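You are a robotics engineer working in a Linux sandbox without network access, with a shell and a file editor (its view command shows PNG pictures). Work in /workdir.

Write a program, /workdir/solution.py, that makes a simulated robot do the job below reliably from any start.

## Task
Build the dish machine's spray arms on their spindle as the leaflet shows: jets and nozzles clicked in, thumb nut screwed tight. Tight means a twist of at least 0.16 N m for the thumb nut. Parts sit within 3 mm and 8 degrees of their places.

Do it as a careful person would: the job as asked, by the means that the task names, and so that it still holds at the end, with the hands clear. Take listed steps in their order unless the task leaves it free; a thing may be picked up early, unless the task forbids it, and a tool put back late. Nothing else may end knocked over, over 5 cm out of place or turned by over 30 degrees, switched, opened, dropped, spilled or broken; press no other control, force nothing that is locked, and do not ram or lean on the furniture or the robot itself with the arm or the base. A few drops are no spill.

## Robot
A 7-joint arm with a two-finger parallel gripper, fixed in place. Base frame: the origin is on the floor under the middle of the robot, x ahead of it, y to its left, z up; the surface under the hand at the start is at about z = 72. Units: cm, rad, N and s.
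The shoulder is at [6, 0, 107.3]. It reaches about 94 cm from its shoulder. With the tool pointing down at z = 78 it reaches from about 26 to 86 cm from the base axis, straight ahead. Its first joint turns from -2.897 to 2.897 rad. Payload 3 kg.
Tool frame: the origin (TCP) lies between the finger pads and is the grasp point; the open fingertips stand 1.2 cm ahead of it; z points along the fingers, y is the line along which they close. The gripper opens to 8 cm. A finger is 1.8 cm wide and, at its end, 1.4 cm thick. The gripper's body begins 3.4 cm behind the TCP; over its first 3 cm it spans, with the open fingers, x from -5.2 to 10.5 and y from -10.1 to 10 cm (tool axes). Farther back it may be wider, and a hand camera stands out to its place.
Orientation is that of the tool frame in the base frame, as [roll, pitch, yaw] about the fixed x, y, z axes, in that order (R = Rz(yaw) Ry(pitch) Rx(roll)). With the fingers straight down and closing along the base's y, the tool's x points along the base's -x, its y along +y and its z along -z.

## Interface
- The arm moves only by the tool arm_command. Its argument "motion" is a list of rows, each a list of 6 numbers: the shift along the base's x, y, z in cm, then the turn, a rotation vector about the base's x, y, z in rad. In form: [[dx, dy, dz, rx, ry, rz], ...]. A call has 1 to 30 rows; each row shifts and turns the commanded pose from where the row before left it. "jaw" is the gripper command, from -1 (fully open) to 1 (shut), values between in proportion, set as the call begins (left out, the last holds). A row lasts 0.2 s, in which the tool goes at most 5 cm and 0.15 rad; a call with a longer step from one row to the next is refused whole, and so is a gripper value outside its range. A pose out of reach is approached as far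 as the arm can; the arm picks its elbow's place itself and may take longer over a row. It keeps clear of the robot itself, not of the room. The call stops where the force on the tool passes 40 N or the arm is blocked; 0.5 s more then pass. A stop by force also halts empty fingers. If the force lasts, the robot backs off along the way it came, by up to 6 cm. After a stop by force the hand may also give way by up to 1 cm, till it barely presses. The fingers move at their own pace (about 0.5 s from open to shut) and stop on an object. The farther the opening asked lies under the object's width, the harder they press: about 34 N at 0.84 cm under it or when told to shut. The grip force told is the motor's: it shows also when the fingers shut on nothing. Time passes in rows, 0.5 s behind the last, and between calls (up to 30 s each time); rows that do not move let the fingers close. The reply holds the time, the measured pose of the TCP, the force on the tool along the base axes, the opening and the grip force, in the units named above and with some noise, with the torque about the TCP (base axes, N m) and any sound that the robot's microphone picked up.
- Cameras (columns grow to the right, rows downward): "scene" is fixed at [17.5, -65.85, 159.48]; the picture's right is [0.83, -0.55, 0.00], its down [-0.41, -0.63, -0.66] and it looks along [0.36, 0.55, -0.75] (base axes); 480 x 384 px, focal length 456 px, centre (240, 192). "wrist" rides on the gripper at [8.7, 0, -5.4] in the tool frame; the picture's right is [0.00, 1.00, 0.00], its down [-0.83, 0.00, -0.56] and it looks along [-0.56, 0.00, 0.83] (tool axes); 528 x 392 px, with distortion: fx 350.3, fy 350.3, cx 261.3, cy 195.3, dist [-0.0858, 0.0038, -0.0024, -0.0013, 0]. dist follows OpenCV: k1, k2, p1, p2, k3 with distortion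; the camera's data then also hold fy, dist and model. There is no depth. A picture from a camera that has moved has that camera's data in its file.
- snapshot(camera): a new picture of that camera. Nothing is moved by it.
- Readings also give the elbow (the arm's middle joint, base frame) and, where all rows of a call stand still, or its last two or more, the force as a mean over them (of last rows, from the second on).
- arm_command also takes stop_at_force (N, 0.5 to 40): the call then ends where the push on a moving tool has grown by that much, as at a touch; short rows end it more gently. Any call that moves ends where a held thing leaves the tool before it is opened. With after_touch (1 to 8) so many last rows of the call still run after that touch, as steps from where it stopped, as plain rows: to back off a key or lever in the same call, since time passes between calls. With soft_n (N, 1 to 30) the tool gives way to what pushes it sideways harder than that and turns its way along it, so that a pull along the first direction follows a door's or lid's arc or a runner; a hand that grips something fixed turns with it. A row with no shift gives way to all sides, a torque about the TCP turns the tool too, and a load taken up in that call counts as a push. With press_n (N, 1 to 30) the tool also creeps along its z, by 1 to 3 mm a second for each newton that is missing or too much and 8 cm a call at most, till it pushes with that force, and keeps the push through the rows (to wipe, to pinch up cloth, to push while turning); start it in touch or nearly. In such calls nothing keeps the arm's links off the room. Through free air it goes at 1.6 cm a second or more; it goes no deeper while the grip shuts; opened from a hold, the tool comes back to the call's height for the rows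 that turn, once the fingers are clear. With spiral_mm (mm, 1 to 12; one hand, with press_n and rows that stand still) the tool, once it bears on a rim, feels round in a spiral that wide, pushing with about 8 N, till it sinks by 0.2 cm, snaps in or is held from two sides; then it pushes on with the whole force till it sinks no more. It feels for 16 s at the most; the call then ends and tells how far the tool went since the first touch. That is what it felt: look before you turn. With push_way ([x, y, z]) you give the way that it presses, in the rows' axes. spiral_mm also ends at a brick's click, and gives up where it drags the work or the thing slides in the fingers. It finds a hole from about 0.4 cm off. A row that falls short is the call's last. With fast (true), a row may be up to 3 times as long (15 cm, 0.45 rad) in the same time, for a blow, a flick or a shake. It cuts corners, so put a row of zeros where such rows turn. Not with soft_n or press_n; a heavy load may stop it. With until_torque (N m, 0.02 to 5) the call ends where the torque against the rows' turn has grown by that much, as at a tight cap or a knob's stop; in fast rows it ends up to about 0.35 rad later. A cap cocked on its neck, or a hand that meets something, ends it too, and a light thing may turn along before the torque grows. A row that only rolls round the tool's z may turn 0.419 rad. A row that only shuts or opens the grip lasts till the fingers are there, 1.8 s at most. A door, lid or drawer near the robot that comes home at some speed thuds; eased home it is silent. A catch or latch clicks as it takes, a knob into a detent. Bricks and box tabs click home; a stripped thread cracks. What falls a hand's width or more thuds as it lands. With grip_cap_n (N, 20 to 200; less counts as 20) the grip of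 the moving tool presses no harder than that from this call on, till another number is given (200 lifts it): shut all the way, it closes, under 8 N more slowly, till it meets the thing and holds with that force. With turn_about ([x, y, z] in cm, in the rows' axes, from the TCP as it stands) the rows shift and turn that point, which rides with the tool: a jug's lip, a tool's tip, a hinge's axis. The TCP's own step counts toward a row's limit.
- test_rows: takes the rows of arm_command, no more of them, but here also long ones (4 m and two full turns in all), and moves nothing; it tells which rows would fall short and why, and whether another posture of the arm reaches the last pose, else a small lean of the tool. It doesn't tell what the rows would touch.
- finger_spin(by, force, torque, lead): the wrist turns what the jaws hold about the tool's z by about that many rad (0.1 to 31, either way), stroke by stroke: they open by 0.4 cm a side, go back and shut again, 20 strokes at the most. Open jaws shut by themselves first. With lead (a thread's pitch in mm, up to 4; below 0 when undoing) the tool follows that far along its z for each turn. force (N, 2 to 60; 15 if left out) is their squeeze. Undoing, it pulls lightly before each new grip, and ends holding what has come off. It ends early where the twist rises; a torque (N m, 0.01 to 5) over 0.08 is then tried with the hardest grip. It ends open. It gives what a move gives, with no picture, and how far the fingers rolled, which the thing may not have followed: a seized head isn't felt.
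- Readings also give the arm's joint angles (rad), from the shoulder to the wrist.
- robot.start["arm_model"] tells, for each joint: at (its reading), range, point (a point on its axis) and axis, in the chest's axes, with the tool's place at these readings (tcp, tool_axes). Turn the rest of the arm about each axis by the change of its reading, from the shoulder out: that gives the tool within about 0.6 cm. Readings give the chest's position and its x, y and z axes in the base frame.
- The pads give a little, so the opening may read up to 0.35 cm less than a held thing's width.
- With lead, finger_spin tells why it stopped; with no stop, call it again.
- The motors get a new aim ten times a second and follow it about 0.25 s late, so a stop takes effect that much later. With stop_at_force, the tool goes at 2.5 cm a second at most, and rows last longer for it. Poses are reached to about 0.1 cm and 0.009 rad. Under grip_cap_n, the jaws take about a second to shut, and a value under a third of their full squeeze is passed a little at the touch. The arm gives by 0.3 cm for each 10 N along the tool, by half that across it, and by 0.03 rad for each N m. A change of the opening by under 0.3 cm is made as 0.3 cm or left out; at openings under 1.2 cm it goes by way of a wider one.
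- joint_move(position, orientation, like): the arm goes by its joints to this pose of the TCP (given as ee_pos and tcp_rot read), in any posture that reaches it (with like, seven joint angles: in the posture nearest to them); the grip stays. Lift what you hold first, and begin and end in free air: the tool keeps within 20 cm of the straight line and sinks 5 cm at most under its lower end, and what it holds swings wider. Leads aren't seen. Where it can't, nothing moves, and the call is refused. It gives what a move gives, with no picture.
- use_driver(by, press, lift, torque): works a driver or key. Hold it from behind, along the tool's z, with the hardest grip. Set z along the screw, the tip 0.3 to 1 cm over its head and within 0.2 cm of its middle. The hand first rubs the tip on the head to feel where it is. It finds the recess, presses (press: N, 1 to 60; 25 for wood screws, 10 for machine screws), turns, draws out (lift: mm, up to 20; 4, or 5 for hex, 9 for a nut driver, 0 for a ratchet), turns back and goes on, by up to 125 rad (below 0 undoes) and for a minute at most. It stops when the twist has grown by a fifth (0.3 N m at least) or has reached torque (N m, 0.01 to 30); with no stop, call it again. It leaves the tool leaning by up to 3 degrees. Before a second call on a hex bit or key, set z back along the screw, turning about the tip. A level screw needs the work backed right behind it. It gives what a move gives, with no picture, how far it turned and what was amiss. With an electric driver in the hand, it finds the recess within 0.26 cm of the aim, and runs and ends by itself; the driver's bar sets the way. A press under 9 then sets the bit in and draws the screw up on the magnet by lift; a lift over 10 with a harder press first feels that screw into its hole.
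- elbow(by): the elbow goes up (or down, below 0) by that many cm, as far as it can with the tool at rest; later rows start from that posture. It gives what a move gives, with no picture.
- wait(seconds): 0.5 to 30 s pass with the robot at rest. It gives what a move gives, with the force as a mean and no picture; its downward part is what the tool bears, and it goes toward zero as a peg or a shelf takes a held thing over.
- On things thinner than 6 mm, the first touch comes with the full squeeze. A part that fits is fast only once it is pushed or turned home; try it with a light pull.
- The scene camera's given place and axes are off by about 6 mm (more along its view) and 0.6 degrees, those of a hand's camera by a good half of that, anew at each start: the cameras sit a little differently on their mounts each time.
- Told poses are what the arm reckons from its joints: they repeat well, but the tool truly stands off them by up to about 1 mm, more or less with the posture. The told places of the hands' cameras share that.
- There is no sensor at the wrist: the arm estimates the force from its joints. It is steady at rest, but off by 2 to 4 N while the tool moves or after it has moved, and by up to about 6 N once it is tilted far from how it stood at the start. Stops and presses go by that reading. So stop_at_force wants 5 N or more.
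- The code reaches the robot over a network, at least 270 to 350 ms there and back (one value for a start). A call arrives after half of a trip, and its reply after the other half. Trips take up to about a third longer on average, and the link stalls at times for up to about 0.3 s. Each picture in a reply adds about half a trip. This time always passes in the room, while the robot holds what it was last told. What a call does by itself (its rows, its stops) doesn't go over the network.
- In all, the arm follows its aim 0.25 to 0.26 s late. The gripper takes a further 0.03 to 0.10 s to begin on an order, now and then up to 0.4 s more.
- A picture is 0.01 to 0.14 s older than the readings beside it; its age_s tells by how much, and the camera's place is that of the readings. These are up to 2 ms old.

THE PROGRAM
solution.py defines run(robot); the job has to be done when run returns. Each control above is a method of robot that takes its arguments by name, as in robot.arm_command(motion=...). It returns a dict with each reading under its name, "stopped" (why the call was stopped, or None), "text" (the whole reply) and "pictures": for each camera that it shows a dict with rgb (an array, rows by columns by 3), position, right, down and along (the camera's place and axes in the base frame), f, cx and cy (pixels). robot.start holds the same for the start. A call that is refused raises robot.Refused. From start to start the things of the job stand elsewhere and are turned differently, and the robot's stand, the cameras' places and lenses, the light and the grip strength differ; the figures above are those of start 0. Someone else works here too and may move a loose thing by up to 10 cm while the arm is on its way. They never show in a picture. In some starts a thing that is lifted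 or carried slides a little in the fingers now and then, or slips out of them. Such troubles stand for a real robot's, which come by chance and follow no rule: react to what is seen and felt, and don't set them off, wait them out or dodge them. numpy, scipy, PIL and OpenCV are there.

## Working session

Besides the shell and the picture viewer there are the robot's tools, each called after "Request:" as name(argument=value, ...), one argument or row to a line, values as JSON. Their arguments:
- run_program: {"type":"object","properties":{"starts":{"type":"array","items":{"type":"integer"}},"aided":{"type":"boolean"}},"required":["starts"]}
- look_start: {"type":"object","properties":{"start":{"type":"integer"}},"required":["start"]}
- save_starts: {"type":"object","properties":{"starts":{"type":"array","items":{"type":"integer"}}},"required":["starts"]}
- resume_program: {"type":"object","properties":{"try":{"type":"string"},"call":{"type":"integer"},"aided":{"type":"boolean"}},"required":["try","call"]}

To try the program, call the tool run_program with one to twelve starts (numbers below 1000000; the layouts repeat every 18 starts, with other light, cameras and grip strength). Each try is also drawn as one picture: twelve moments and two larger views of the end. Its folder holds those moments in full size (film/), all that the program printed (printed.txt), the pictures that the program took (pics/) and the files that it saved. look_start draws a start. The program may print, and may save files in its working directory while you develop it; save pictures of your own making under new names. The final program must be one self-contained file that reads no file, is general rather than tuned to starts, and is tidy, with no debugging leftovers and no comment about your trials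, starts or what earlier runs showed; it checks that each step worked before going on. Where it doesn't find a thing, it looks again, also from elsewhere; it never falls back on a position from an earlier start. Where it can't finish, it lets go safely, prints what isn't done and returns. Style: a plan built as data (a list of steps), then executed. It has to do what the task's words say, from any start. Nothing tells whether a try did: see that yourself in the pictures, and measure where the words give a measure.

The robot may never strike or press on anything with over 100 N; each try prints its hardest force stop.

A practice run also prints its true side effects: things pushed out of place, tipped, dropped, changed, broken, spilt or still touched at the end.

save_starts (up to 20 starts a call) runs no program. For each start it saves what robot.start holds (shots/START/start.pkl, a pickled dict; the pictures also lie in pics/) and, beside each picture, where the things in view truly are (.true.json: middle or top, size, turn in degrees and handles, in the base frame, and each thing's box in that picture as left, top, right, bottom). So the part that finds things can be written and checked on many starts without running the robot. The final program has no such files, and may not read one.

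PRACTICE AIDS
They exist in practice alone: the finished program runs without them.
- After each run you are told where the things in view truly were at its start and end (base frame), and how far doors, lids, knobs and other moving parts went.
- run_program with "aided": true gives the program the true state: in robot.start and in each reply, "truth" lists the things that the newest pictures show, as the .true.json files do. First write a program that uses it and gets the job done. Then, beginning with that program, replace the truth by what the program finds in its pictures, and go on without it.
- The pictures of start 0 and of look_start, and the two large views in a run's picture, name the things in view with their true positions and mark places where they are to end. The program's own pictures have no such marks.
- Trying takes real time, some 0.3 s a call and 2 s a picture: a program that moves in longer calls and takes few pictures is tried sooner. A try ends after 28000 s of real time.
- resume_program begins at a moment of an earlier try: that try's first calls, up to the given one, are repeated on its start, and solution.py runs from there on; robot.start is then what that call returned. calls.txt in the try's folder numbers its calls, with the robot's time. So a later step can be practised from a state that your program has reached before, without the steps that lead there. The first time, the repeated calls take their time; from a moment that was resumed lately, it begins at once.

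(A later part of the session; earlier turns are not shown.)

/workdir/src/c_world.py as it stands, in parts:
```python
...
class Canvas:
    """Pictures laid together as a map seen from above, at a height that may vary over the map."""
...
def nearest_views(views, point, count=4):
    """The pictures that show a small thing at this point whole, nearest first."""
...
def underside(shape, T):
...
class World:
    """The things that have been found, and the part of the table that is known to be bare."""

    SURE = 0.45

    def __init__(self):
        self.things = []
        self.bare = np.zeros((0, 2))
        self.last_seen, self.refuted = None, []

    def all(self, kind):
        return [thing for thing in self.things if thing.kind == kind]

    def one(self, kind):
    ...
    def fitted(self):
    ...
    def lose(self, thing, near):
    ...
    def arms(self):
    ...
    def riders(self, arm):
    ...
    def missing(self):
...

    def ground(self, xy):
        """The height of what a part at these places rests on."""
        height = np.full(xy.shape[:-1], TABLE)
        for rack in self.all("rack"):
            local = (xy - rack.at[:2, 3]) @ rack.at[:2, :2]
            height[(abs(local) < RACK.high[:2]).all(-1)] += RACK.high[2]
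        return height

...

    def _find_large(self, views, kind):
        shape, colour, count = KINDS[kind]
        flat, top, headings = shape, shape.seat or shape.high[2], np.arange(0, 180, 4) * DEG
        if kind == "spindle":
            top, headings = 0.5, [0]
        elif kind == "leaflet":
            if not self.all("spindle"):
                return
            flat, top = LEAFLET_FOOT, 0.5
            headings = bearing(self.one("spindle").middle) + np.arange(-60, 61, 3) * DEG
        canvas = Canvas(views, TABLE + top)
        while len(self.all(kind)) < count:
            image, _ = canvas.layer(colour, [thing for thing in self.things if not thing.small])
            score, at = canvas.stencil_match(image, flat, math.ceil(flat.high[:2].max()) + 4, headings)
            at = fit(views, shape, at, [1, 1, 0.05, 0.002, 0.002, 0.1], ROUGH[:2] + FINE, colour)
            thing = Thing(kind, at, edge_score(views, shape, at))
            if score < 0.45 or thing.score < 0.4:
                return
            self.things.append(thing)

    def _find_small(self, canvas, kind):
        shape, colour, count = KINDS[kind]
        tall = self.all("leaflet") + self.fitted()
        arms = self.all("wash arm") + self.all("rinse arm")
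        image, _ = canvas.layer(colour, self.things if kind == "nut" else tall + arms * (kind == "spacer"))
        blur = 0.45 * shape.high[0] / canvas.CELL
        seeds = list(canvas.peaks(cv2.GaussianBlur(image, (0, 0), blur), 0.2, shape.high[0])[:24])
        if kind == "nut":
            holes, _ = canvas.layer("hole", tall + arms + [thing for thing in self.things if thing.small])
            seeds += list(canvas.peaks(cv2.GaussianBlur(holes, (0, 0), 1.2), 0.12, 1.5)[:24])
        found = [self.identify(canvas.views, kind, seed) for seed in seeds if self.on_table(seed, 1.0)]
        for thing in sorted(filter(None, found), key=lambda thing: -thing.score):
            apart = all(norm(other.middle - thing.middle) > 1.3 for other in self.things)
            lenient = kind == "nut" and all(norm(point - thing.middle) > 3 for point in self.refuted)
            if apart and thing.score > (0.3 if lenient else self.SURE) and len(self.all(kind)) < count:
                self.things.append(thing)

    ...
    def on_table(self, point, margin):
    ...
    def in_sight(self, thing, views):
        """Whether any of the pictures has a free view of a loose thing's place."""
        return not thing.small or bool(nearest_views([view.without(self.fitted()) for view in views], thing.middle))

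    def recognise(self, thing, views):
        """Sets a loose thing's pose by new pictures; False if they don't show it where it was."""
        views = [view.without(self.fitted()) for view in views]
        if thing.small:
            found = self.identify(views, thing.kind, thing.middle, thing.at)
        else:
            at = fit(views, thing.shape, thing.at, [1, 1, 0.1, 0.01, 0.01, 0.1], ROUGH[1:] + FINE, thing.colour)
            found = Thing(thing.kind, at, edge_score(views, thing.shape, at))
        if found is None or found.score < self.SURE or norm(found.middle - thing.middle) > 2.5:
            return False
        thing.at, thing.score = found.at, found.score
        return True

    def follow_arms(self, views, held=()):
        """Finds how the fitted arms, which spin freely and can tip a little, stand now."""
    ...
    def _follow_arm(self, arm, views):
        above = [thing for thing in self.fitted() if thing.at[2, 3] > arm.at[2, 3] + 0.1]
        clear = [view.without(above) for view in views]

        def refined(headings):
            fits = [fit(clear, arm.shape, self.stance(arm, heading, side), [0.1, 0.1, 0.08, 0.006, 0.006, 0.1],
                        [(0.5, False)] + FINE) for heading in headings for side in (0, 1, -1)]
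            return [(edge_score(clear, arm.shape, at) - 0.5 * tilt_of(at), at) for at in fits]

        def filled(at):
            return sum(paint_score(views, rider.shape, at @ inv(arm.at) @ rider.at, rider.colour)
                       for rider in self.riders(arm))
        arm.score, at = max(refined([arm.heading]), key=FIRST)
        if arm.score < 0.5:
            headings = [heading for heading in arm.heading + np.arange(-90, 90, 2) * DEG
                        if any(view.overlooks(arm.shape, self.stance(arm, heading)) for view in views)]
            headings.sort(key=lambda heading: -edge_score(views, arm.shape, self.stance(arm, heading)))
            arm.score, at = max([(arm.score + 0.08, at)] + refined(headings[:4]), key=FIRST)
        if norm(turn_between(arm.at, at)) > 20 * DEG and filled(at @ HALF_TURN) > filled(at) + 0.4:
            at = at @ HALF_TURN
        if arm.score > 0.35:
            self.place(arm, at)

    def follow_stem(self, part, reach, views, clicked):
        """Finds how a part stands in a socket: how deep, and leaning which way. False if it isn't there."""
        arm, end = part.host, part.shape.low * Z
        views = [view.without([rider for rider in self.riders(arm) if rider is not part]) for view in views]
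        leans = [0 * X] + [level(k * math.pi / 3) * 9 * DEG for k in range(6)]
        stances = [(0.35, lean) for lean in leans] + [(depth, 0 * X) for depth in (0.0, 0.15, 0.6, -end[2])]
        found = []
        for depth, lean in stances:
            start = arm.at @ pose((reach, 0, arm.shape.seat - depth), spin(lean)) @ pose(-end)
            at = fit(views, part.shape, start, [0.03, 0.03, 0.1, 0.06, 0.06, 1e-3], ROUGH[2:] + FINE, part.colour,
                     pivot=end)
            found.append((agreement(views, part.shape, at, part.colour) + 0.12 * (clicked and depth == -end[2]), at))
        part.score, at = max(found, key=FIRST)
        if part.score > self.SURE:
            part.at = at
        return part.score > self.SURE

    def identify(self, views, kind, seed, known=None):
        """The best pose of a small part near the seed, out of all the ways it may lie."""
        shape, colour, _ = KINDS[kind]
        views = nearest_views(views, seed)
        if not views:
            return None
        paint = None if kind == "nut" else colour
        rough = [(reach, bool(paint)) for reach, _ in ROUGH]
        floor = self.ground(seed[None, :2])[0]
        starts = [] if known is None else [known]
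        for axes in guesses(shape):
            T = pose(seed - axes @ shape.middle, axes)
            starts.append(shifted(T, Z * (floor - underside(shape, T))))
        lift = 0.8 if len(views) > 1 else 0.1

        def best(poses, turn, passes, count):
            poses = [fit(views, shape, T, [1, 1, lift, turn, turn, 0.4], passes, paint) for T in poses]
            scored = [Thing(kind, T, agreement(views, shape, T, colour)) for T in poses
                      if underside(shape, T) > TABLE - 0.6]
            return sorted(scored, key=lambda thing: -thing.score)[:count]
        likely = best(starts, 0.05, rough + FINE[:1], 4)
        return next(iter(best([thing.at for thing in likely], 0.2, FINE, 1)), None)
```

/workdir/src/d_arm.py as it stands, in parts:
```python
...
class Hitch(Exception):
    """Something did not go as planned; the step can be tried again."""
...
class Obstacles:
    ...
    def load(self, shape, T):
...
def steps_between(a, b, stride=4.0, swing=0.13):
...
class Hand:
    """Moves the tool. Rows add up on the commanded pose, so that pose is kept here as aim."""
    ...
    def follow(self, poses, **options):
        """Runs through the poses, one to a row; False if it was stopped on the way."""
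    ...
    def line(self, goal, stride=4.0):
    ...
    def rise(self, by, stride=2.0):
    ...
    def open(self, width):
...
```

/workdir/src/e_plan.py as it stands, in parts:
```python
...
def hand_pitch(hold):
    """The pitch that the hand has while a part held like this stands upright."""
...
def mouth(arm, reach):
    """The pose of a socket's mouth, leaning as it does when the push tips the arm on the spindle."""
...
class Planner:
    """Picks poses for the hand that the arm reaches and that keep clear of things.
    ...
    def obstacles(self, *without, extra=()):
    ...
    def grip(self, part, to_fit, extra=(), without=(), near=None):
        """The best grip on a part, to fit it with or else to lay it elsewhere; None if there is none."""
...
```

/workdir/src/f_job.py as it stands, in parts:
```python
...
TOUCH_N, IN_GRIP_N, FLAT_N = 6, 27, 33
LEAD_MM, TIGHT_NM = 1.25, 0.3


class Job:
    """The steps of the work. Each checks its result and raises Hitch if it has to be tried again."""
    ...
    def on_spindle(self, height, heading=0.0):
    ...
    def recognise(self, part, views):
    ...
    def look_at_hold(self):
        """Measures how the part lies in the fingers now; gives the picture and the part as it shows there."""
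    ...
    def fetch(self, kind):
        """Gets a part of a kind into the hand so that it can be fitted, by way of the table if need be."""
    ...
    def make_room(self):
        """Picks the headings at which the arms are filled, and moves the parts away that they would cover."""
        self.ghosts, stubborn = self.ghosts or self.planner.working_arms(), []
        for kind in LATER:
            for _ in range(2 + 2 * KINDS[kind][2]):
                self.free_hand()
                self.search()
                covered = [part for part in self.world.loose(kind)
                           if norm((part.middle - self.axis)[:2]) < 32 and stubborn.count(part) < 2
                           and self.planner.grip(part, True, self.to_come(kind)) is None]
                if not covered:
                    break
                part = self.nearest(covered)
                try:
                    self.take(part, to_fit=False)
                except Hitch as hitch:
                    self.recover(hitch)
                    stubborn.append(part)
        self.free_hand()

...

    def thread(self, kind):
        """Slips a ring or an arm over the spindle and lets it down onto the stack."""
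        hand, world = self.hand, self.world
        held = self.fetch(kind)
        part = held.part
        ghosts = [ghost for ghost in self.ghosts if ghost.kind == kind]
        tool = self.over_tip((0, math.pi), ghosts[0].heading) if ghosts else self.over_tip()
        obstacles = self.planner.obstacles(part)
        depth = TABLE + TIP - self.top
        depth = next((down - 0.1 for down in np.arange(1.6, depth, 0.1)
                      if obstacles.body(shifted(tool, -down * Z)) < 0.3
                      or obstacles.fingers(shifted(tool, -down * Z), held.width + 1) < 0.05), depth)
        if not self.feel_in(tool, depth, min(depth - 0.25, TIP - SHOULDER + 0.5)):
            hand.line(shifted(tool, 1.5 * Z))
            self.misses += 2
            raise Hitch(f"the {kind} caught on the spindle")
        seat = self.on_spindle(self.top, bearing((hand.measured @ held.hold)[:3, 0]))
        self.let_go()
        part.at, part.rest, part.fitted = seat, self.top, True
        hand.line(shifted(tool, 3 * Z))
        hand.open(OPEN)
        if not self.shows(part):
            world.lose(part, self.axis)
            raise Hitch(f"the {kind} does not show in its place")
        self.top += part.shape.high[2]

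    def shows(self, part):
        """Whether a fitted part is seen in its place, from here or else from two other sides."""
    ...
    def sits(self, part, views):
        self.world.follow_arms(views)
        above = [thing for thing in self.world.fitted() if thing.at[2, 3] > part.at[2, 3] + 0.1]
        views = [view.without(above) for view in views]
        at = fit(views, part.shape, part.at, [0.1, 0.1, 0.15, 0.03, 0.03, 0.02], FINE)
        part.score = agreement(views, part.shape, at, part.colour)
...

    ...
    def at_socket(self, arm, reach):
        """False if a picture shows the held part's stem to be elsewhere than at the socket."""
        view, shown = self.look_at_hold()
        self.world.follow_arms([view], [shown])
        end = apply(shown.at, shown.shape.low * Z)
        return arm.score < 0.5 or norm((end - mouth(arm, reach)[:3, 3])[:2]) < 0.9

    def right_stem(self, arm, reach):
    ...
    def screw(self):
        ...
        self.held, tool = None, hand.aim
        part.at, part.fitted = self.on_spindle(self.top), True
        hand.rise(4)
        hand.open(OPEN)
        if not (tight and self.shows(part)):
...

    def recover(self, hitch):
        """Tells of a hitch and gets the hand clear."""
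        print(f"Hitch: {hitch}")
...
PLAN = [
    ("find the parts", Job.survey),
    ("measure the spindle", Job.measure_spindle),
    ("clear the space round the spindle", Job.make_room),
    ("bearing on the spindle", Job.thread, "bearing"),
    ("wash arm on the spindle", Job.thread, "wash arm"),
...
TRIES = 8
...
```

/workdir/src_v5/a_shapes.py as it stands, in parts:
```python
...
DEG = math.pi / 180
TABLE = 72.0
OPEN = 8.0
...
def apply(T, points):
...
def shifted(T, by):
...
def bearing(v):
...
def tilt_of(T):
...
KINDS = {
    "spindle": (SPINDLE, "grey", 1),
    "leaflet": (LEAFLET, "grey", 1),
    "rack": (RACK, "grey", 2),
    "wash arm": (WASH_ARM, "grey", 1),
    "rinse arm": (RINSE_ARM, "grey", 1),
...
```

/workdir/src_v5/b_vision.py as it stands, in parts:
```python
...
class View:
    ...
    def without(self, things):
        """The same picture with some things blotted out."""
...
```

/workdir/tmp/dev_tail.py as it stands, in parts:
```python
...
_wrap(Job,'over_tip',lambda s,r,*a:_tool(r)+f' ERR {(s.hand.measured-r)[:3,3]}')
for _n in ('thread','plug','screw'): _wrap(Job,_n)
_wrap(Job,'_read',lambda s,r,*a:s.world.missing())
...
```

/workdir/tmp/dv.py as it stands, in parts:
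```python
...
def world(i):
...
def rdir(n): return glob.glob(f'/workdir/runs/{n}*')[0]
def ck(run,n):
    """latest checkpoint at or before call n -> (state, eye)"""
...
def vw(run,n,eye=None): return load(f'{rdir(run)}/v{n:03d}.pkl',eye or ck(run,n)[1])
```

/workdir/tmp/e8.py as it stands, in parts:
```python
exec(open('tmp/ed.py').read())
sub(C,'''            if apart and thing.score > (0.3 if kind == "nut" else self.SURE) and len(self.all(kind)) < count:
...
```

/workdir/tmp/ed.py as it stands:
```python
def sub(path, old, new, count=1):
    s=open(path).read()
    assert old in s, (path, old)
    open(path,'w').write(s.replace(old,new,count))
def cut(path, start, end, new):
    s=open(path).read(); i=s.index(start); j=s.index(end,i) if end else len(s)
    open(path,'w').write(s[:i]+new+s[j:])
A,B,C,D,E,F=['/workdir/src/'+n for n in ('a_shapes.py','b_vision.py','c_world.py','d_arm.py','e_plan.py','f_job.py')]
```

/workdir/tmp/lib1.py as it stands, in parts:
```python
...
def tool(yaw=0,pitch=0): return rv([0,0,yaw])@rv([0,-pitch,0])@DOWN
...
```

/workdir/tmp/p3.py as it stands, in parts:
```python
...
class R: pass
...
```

```bash
cd /workdir && export OMP_NUM_THREADS=1 OPENBLAS_NUM_THREADS=1 && python - <<'EOF'
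exec(open('tmp/ed.py').read())
cut(C,'    def ground(self, xy):','    def _find_large','''    def over(self, height):
        """The fitted things that begin above a height."""
        return [thing for thing in self.fitted() if thing.at[2, 3] > height + 0.1]

    def ground(self, xy, under):
        """The height of what a part at these places rests on: the table, a rack or an arm that is low enough."""
        height = np.full(xy.shape[:-1], TABLE)
        for thing in self.all("rack") + self.arms():
            top = thing.rest + (thing.shape.seat or thing.shape.high[2])
            local = (xy - thing.at[:2, 3]) @ thing.at[:2, :2]
            height[(abs(local) < thing.shape.high[:2]).all(-1) & (height < top) & (top < under)] = top
        return height

    def read(self, views, small=True):
        """Adds what is still missing and shows in these pictures, on the table or else on a fitted arm."""
        for kind in self.missing():
            if KINDS[kind][0].reach > 3:
                self._find_large(views, kind)
        for storey in [TABLE] + [arm.rest for arm in self.arms()]:
            kinds = [kind for kind in self.missing() if KINDS[kind][0].reach < 3]
            if small and kinds:
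                canvas = Canvas(views, lambda xy: self.ground(xy, storey + 3) + 1.0)
                for kind in kinds:
                    self._find_small(canvas, kind, storey)

''')
sub(C,'''    def _find_small(self, canvas, kind):
        shape, colour, count = KINDS[kind]
        tall = self.all("leaflet") + self.fitted()
''','''    def _find_small(self, canvas, kind, storey):
        shape, colour, count = KINDS[kind]
        tall = self.all("leaflet") + self.over(storey)
''')
sub(C,'''        found = [self.identify(canvas.views, kind, seed) for seed in seeds if self.on_table(seed, 1.0)]
''','''        found = [self.identify(canvas.views, kind, seed) for seed in seeds
                 if seed[2] > storey and self.on_table(seed, 1.0)]
''')
sub(C,'''        return not thing.small or bool(nearest_views([view.without(self.fitted()) for view in views], thing.middle))
''','''        return not thing.small or bool(nearest_views(self.unhidden(thing, views), thing.middle))

    def unhidden(self, thing, views):
        """The pictures with the fitted things blanked out that may hide a loose thing."""
        return [view.without(self.over(underside(thing.shape, thing.at) - 0.7)) for view in views]
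''')
sub(C,'''        views = [view.without(self.fitted()) for view in views]
        if thing.small:
''','''        views = self.unhidden(thing, views)
        if thing.small:
''')
sub(C,'''        above = [thing for thing in self.fitted() if thing.at[2, 3] > arm.at[2, 3] + 0.1]
        clear = [view.without(above) for view in views]
''','''        clear = [view.without(self.over(arm.at[2, 3])) for view in views]
''')
sub(F,'''        above = [thing for thing in self.world.fitted() if thing.at[2, 3] > part.at[2, 3] + 0.1]
        views = [view.without(above) for view in views]
''','''        views = [view.without(self.world.over(part.at[2, 3])) for view in views]
''')
sub(C,"floor = self.ground(seed[None, :2])[0]","floor = self.ground(seed[None, :2], seed[2])[0]")
sub(C,'''        """Finds how a part stands in a socket: how deep, and leaning which way. False if it isn't there."""
''','''        """Finds how a part stands in a socket: how deep, and leaning which way. False if it isn't surely there."""
''')
sub(C,'''            part.at = at
        return part.score > self.SURE
''','''            part.at = at
        if len(views) < 2 or part.score < self.SURE:
            return part.score > self.CLEAR
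        loose = self.identify(views, part.kind, part.middle)
        return loose is None or loose.score < part.score + 0.15
''')
sub(C,"    SURE = 0.45\n","    SURE, CLEAR = 0.45, 0.66\n")
sub(F,'''        """False if a picture shows the held part's stem to be elsewhere than at the socket."""
        view, shown = self.look_at_hold()
        self.world.follow_arms([view], [shown])
        end = apply(shown.at, shown.shape.low * Z)
        return arm.score < 0.5 or norm((end - mouth(arm, reach)[:3, 3])[:2]) < 0.9
''','''        """False if a picture shows that the held part has pivoted, or that its stem is not at the socket."""
        pitch = hand_pitch(self.held.hold)
        view, shown = self.look_at_hold()
        self.world.follow_arms([view], [shown])
        off = norm((apply(shown.at, shown.shape.low * Z) - mouth(arm, reach)[:3, 3])[:2])
        return abs(hand_pitch(self.held.hold) - pitch) < 10 * DEG and (arm.score < 0.5 or off < 0.5)
''')
EOF
cat > tmp/q3.py <<'EOF'
exec(open('/workdir/tmp/p3.py').read().split("if __name__")[0])
run='040_start211'
print(sorted(int(f[-7:-4]) for f in glob.glob(rdir(run)+'/v4[0-5]*.pkl')))
st,eye=ck(run,437); w=st['world']; print(w.missing())
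vs=[vw(run,n,eye) for n in (439,441)]
t=time.time(); w.follow_arms(vs); w.read(vs); print(w.missing(),time.time()-t)
for th in w.loose('red jet'): print(th.middle,tilt_of(th.at)/DEG,th.score,[ (x['centre'],x['tilt']) for x in vs[0].d['truth'] if x['name']=='red jet'])
r=R(); r.start=pickle.load(open('/workdir/shots/13/start.pkl','rb')); h=Hand(r); pl=Planner(h,w)
for th in w.loose('red jet'):
  print(w.in_sight(th,vs[:1]),w.recognise(th,vs[:1]),th.middle,th.score)
  for f in (True,False):
    g=pl.grip(th,f); print(g and (g.tool[:3,3],bearing(np.cross(g.tool[:3,1],Z))/DEG,math.atan2(-g.tool[2,0],-g.tool[2,2])/DEG,g.cost))
# two views while it stood on the bar
st,eye=ck(run,331); w=st['world']; p=st['standing']
vs=[vw(run,n,eye) for n in (304,334)]
print(w.follow_stem(p,12.5,vs,False),p.score); l=w.identify(vs,p.kind,p.middle); print(l.score,l.middle,tilt_of(l.at)/DEG)
EOF
python tmp/q3.py
```

```text
[403, 406, 408, 410, 412, 416, 423, 428, 431, 434, 436, 439, 441, 443, 445, 447, 449, 451, 453, 455, 457, 459]
['red jet']
[] 3.0863301753997803
[40.464 46.69  79.29 ] 90.75887804764083 0.8042572335470873 [([40.4, 46.6, 79.4], 90), ([63.4, 53.2, 78.6], 0)]
True True [40.47  46.686 79.345] 0.8243230084494282
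None
(array([40.706, 46.751, 80.014]), 15.547202316117682, -0.0, np.float64(0.1833020516520829))
False 0.5613219171827056
0.8061624853682283 [38.353 46.503 79.677] 0.8817603641318655
```

```bash
cd /workdir && python tmp/build.py save resume 040_start211 437; python tmp/undef.py | grep -v "unused local"
```

```text
try 040_start211 call 437
2502 lines
unused globals {'run', 'SAVE', 'RESUME_N', 'RESUME'}
unused methods []
long lines [978, 1028, 1539, 2359]
```

Request:
resume_program(
  try="040_start211",
  call=437,
  aided=true,
)

```text
start 211: the program ran to its end; ended at 1833 s after 414 calls; force stops 0; side effects: none; picture: runs/041_start211/film.png
truly, at the start (base frame, cm): arm bearing middle [40.3, 43.0, 72.5], turned 28.0 degrees; wash arm middle [36.9, 78.5, 73.2], turned 120.0 degrees; arm spacer middle [56.2, 43.8, 73.1], turned -166.0 degrees; rinse arm middle [72.2, 43.6, 73.0], turned 131.0 degrees; thrust washer middle [71.6, 27.8, 74.8], turned -45.0 degrees; red jet middle [24.8, 57.3, 73.0], turned -64.0 degrees; blue jet middle [11.7, 59.3, 73.0], turned -167.0 degrees; blue jet middle [50.6, 31.6, 73.0], turned 7.0 degrees; red jet middle [53.7, 60.2, 73.0], turned 15.0 degrees; rinse nozzle middle [57.2, 54.7, 72.7], turned -120.0 degrees; rinse nozzle middle [43.8, 36.2, 72.7], turned 54.0 degrees; rinse nozzle middle [50.6, 38.9, 72.7], turned -132.0 degrees; rinse nozzle middle [60.5, 24.1, 72.7], turned 156.0 degrees; thumb nut middle [60.8, 58.0, 72.8], turned 17.0 degrees
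truly, at the end (base frame, cm): wash arm middle [51.3, 49.9, 77.7], turned 135.0 degrees; arm spacer middle [51.3, 49.9, 80.0], turned 132.0 degrees; rinse arm middle [51.3, 49.9, 82.1], turned 45.0 degrees; thrust washer middle [51.3, 49.9, 83.3], turned -80.0 degrees; red jet middle [42.4, 58.7, 78.6], turned 146.0 degrees; blue jet middle [55.9, 45.3, 78.6], turned -135.0 degrees; blue jet middle [46.7, 54.5, 78.6], turned -135.0 degrees; red jet middle [60.2, 41.1, 78.6], turned -167.0 degrees; rinse nozzle middle [43.6, 42.0, 82.9], turned -115.0 degrees; rinse nozzle middle [55.2, 53.8, 82.9], turned 134.0 degrees; rinse nozzle middle [47.5, 46.0, 82.9], turned 162.0 degrees; rinse nozzle middle [59.1, 57.7, 82.9], turned 152.0 degrees; thumb nut middle [51.3, 49.8, 84.4], turned -148.0 degrees; jet rack middle [30.1, 65.4, 73.2], turned -45.0 degrees; nozzle rack middle [66.8, 28.6, 73.3], turned -45.0 degrees; spray arm leaflet middle [66.8, 75.3, 85.3], turned -45.0 degrees
The spray arms are built.
```

```bash
cd /workdir
export OMP_NUM_THREADS=1 OPENBLAS_NUM_THREADS=1; python - <<'EOF'
import re,glob,collections
d=collections.defaultdict(list)
for L in glob.glob('/workdir/runs/03[5-9]*/log.txt')+glob.glob('/workdir/runs/04*/log.txt'):
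    for l in open(L):
        m=re.match(r'\s*= sits (\w+) ([a-z ]+)@.* s=(\S+)',l)
        if m: d[m.group(2)].append(m.group(3)[1:]+('' if m.group(1)=='True' else 'F'))
for k,v in d.items(): print(k,' '.join(sorted(v)))
EOF
awk 'length>120{print FILENAME": "FNR": "$0}' src/*.py; grep -n "^ *#" src/*.py | grep -v -- "-----"
```

```text
bearing .66 .67 .67 .68 .68 .69 .69 .69 .70 .70 .70 .71 .71 .71 .71 .71 .72 .75
wash arm .55 .63 .64 .64 .65 .65 .66 .66 .66 .67 .67 .67 .68 .68 .69 .70 .71 .71
spacer .18F .52 .57 .57 .60 .60 .61 .63 .65 .66 .67 .68 .68 .68 .69 .70 .71 .71 .72
rinse arm .51 .57 .57 .57 .59 .60 .62 .64 .64 .65 .65 .65 .66 .68 .68 .69 .69 .69
washer .71 .72 .72 .72 .73 .73 .73 .73 .74 .74 .74 .74 .74 .74 .75 .75 .75 .76
nut .70 .72 .72 .72 .73 .74 .75 .76 .76 .77 .77 .77 .77 .78 .78 .78 .78 .79
src/d_arm.py: 29:         for turn, pivot, axis, cross in zip((joints - self.rest).T[..., None, None], self.pivots, self.axes, self.cross):
src/d_arm.py: 79:         best = (strain + 0.15 * norm(joints - present, axis=1)).reshape(5, -1).argmin(0) * len(goals) + np.arange(len(goals))
src/e_plan.py: 256:         below = self.obstacles(held.part, arm, *self.world.riders(arm), extra=[ghost for ghost in extra if ghost is not arm])
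src/a_shapes.py:251:# Each kind of thing: its shape, the colour it is found by, and how many there are.
src/b_vision.py:7:# One finger in the tool frame, with y counted from the face of its pad.
src/b_vision.py:16:# Hue and least saturation in the plane of log(red / green) and log(blue / green).
src/d_arm.py:9:# The forearm as balls, given by how far they lie back from the wrist and to its side.
src/d_arm.py:83:# The gripper's body, the camera and the last links, as boxes in the tool frame or the camera's.
src/f_job.py:5:# Places of the hand for looking over the table: (distance, bearing from the middle of the work).
src/f_job.py:9:# The kinds of part that are fetched while one arm, or both, stand on the spindle.
src/f_job.py:13:# Where a stem that slides along an arm stops on its way over a socket, as distances outward from its middle.
src/f_job.py:55:    # Looking
src/f_job.py:143:    # Taking and laying down
src/f_job.py:322:    # Turning the arms
src/f_job.py:358:    # Fitting
```

```bash
cd /workdir && export OMP_NUM_THREADS=1 OPENBLAS_NUM_THREADS=1 && python - <<'EOF'
exec(open('tmp/ed.py').read())
sub(D,'''        for turn, pivot, axis, cross in zip((joints - self.rest).T[..., None, None], self.pivots, self.axes, self.cross):
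''','''        turns = (joints - self.rest).T[..., None, None]
        for turn, pivot, axis, cross in zip(turns, self.pivots, self.axes, self.cross):
''')
sub(D,'''        best = (strain + 0.15 * norm(joints - present, axis=1)).reshape(5, -1).argmin(0) * len(goals) + np.arange(len(goals))
''','''        effort = strain + 0.15 * norm(joints - present, axis=1)
        best = effort.reshape(5, -1).argmin(0) * len(goals) + np.arange(len(goals))
''')
sub(E,'''        below = self.obstacles(held.part, arm, *self.world.riders(arm), extra=[ghost for ghost in extra if ghost is not arm])
''','''        below = self.obstacles(held.part, arm, *self.world.riders(arm), extra=extra)
''')
sub(F,'''    def thread(self, kind):
        """Slips a ring or an arm over the spindle and lets it down onto the stack."""
        hand, world = self.hand, self.world
        held = self.fetch(kind)
''','''    def thread(self, kind):
        """Gets a ring or an arm onto the stack and sees that it sits there."""
        if not any(part.fitted for part in self.world.all(kind)):
            self.slip_on(kind)
        part = self.world.one(kind)
        self.hand.open(OPEN)
        if not self.shows(part):
            self.world.lose(part, self.axis)
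            raise Hitch(f"the {kind} does not show in its place")
        self.top += part.shape.high[2]

    def slip_on(self, kind):
        """Fetches a ring or an arm, slips it over the spindle and lets it down."""
        hand, held = self.hand, self.fetch(kind)
''')
sub(F,'''        hand.line(shifted(tool, 3 * Z))
        hand.open(OPEN)
        if not self.shows(part):
            world.lose(part, self.axis)
            raise Hitch(f"the {kind} does not show in its place")
        self.top += part.shape.high[2]
''','''        hand.line(shifted(tool, 3 * Z))
''')
sub(F,'''        part.at, part.fitted = self.on_spindle(self.top), True
        hand.rise(4)
''','''        part.at, part.fitted = self.on_spindle(self.top), True
        hand.follow(steps_between(tool, shifted(tool, 4 * Z), 2.0) + [shifted(tool, 4 * Z)] * 2)
''')
sub(F,'''            except Hitch as hitch:
                job.recover(hitch)
        else:''','''            except (Hitch, ValueError) as hitch:
                job.recover(hitch)
        else:''')
EOF
grep -n "def __init__(self, things, without" -A2 src/d_arm.py; sed -i "s/for _n in ('thread','plug','screw'): _wrap(Job,_n)/for _n in ('thread','slip_on','plug','screw'): _wrap(Job,_n)/" tmp/dev_tail.py; python tmp/build.py save; python tmp/undef.py | grep -v "unused local"; grep -n "def free_hand" -B1 -A4 src/f_job.py; tail -22 src/f_job.py
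```

```text
107:    def __init__(self, things, without=()):
108-        clouds = [apply(thing.at, thing.shape.skin) for thing in things if thing not in without]
109-        for rack in (thing for thing in things if thing.kind == "rack"):
2509 lines
unused globals {'RESUME', 'RESUME_N', 'SAVE', 'run'}
unused methods []
long lines []
286-
287:    def free_hand(self):
288-        if self.held:
289-            self.lay()
290-
291-    def fetch(self, kind):
    ("thumb nut screwed tight", Job.screw),
    ("arms still crossed", Job.cross_arms, 6 * DEG),
]
TRIES = 8


def run(robot):
    job = Job(robot)
    for index, (name, action, *arguments) in enumerate(PLAN):
        for failures in range(TRIES):
            job.planner.unrest = 0.5 * max(0, failures - 1)
            try:
                action(job, *arguments)
                break
            except (Hitch, ValueError) as hitch:
                job.recover(hitch)
        else:
            with contextlib.suppress(Hitch):
                job.free_hand()
            print("Not done: " + "; ".join(step[0] for step in PLAN[index:]))
            return
    print("The spray arms are built.")
```

```bash
cd /workdir && export OMP_NUM_THREADS=1 OPENBLAS_NUM_THREADS=1 && python - <<'EOF'
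exec(open('tmp/ed.py').read())
s=open(F).read()
s=s[:s.index('TRIES = 8\n')]+'''

def run(robot):
    job = Job(robot)
    for index, (_, *step) in enumerate(PLAN):
        if not job.attempt(*step):
            job.attempt(Job.free_hand)
            print("Not done: " + "; ".join(name for name, *_ in PLAN[index:]))
            return
    print("The spray arms are built.")
'''
open(F,'w').write(s)
sub(F,'LEAD_MM, TIGHT_NM = 1.25, 0.3\n','LEAD_MM, TIGHT_NM = 1.25, 0.3\nTRIES = 8\n')
sub(F,'''    def recover(self, hitch):
''','''    # Trying again

    def attempt(self, action, *arguments):
        """Tries a step till it has worked; False if it still hasn't after many tries."""
        for failures in range(TRIES):
            self.planner.unrest = 0.5 * max(0, failures - 1)
            try:
                action(self, *arguments)
                return True
            except (Hitch, ValueError) as hitch:
                self.recover(hitch)
        return False

    def recover(self, hitch):
''')
EOF
python tmp/build.py save; python tmp/undef.py | grep -v "unused local"
```

```text
2514 lines
unused globals {'run', 'RESUME_N', 'SAVE', 'RESUME'}
unused methods []
long lines []
```

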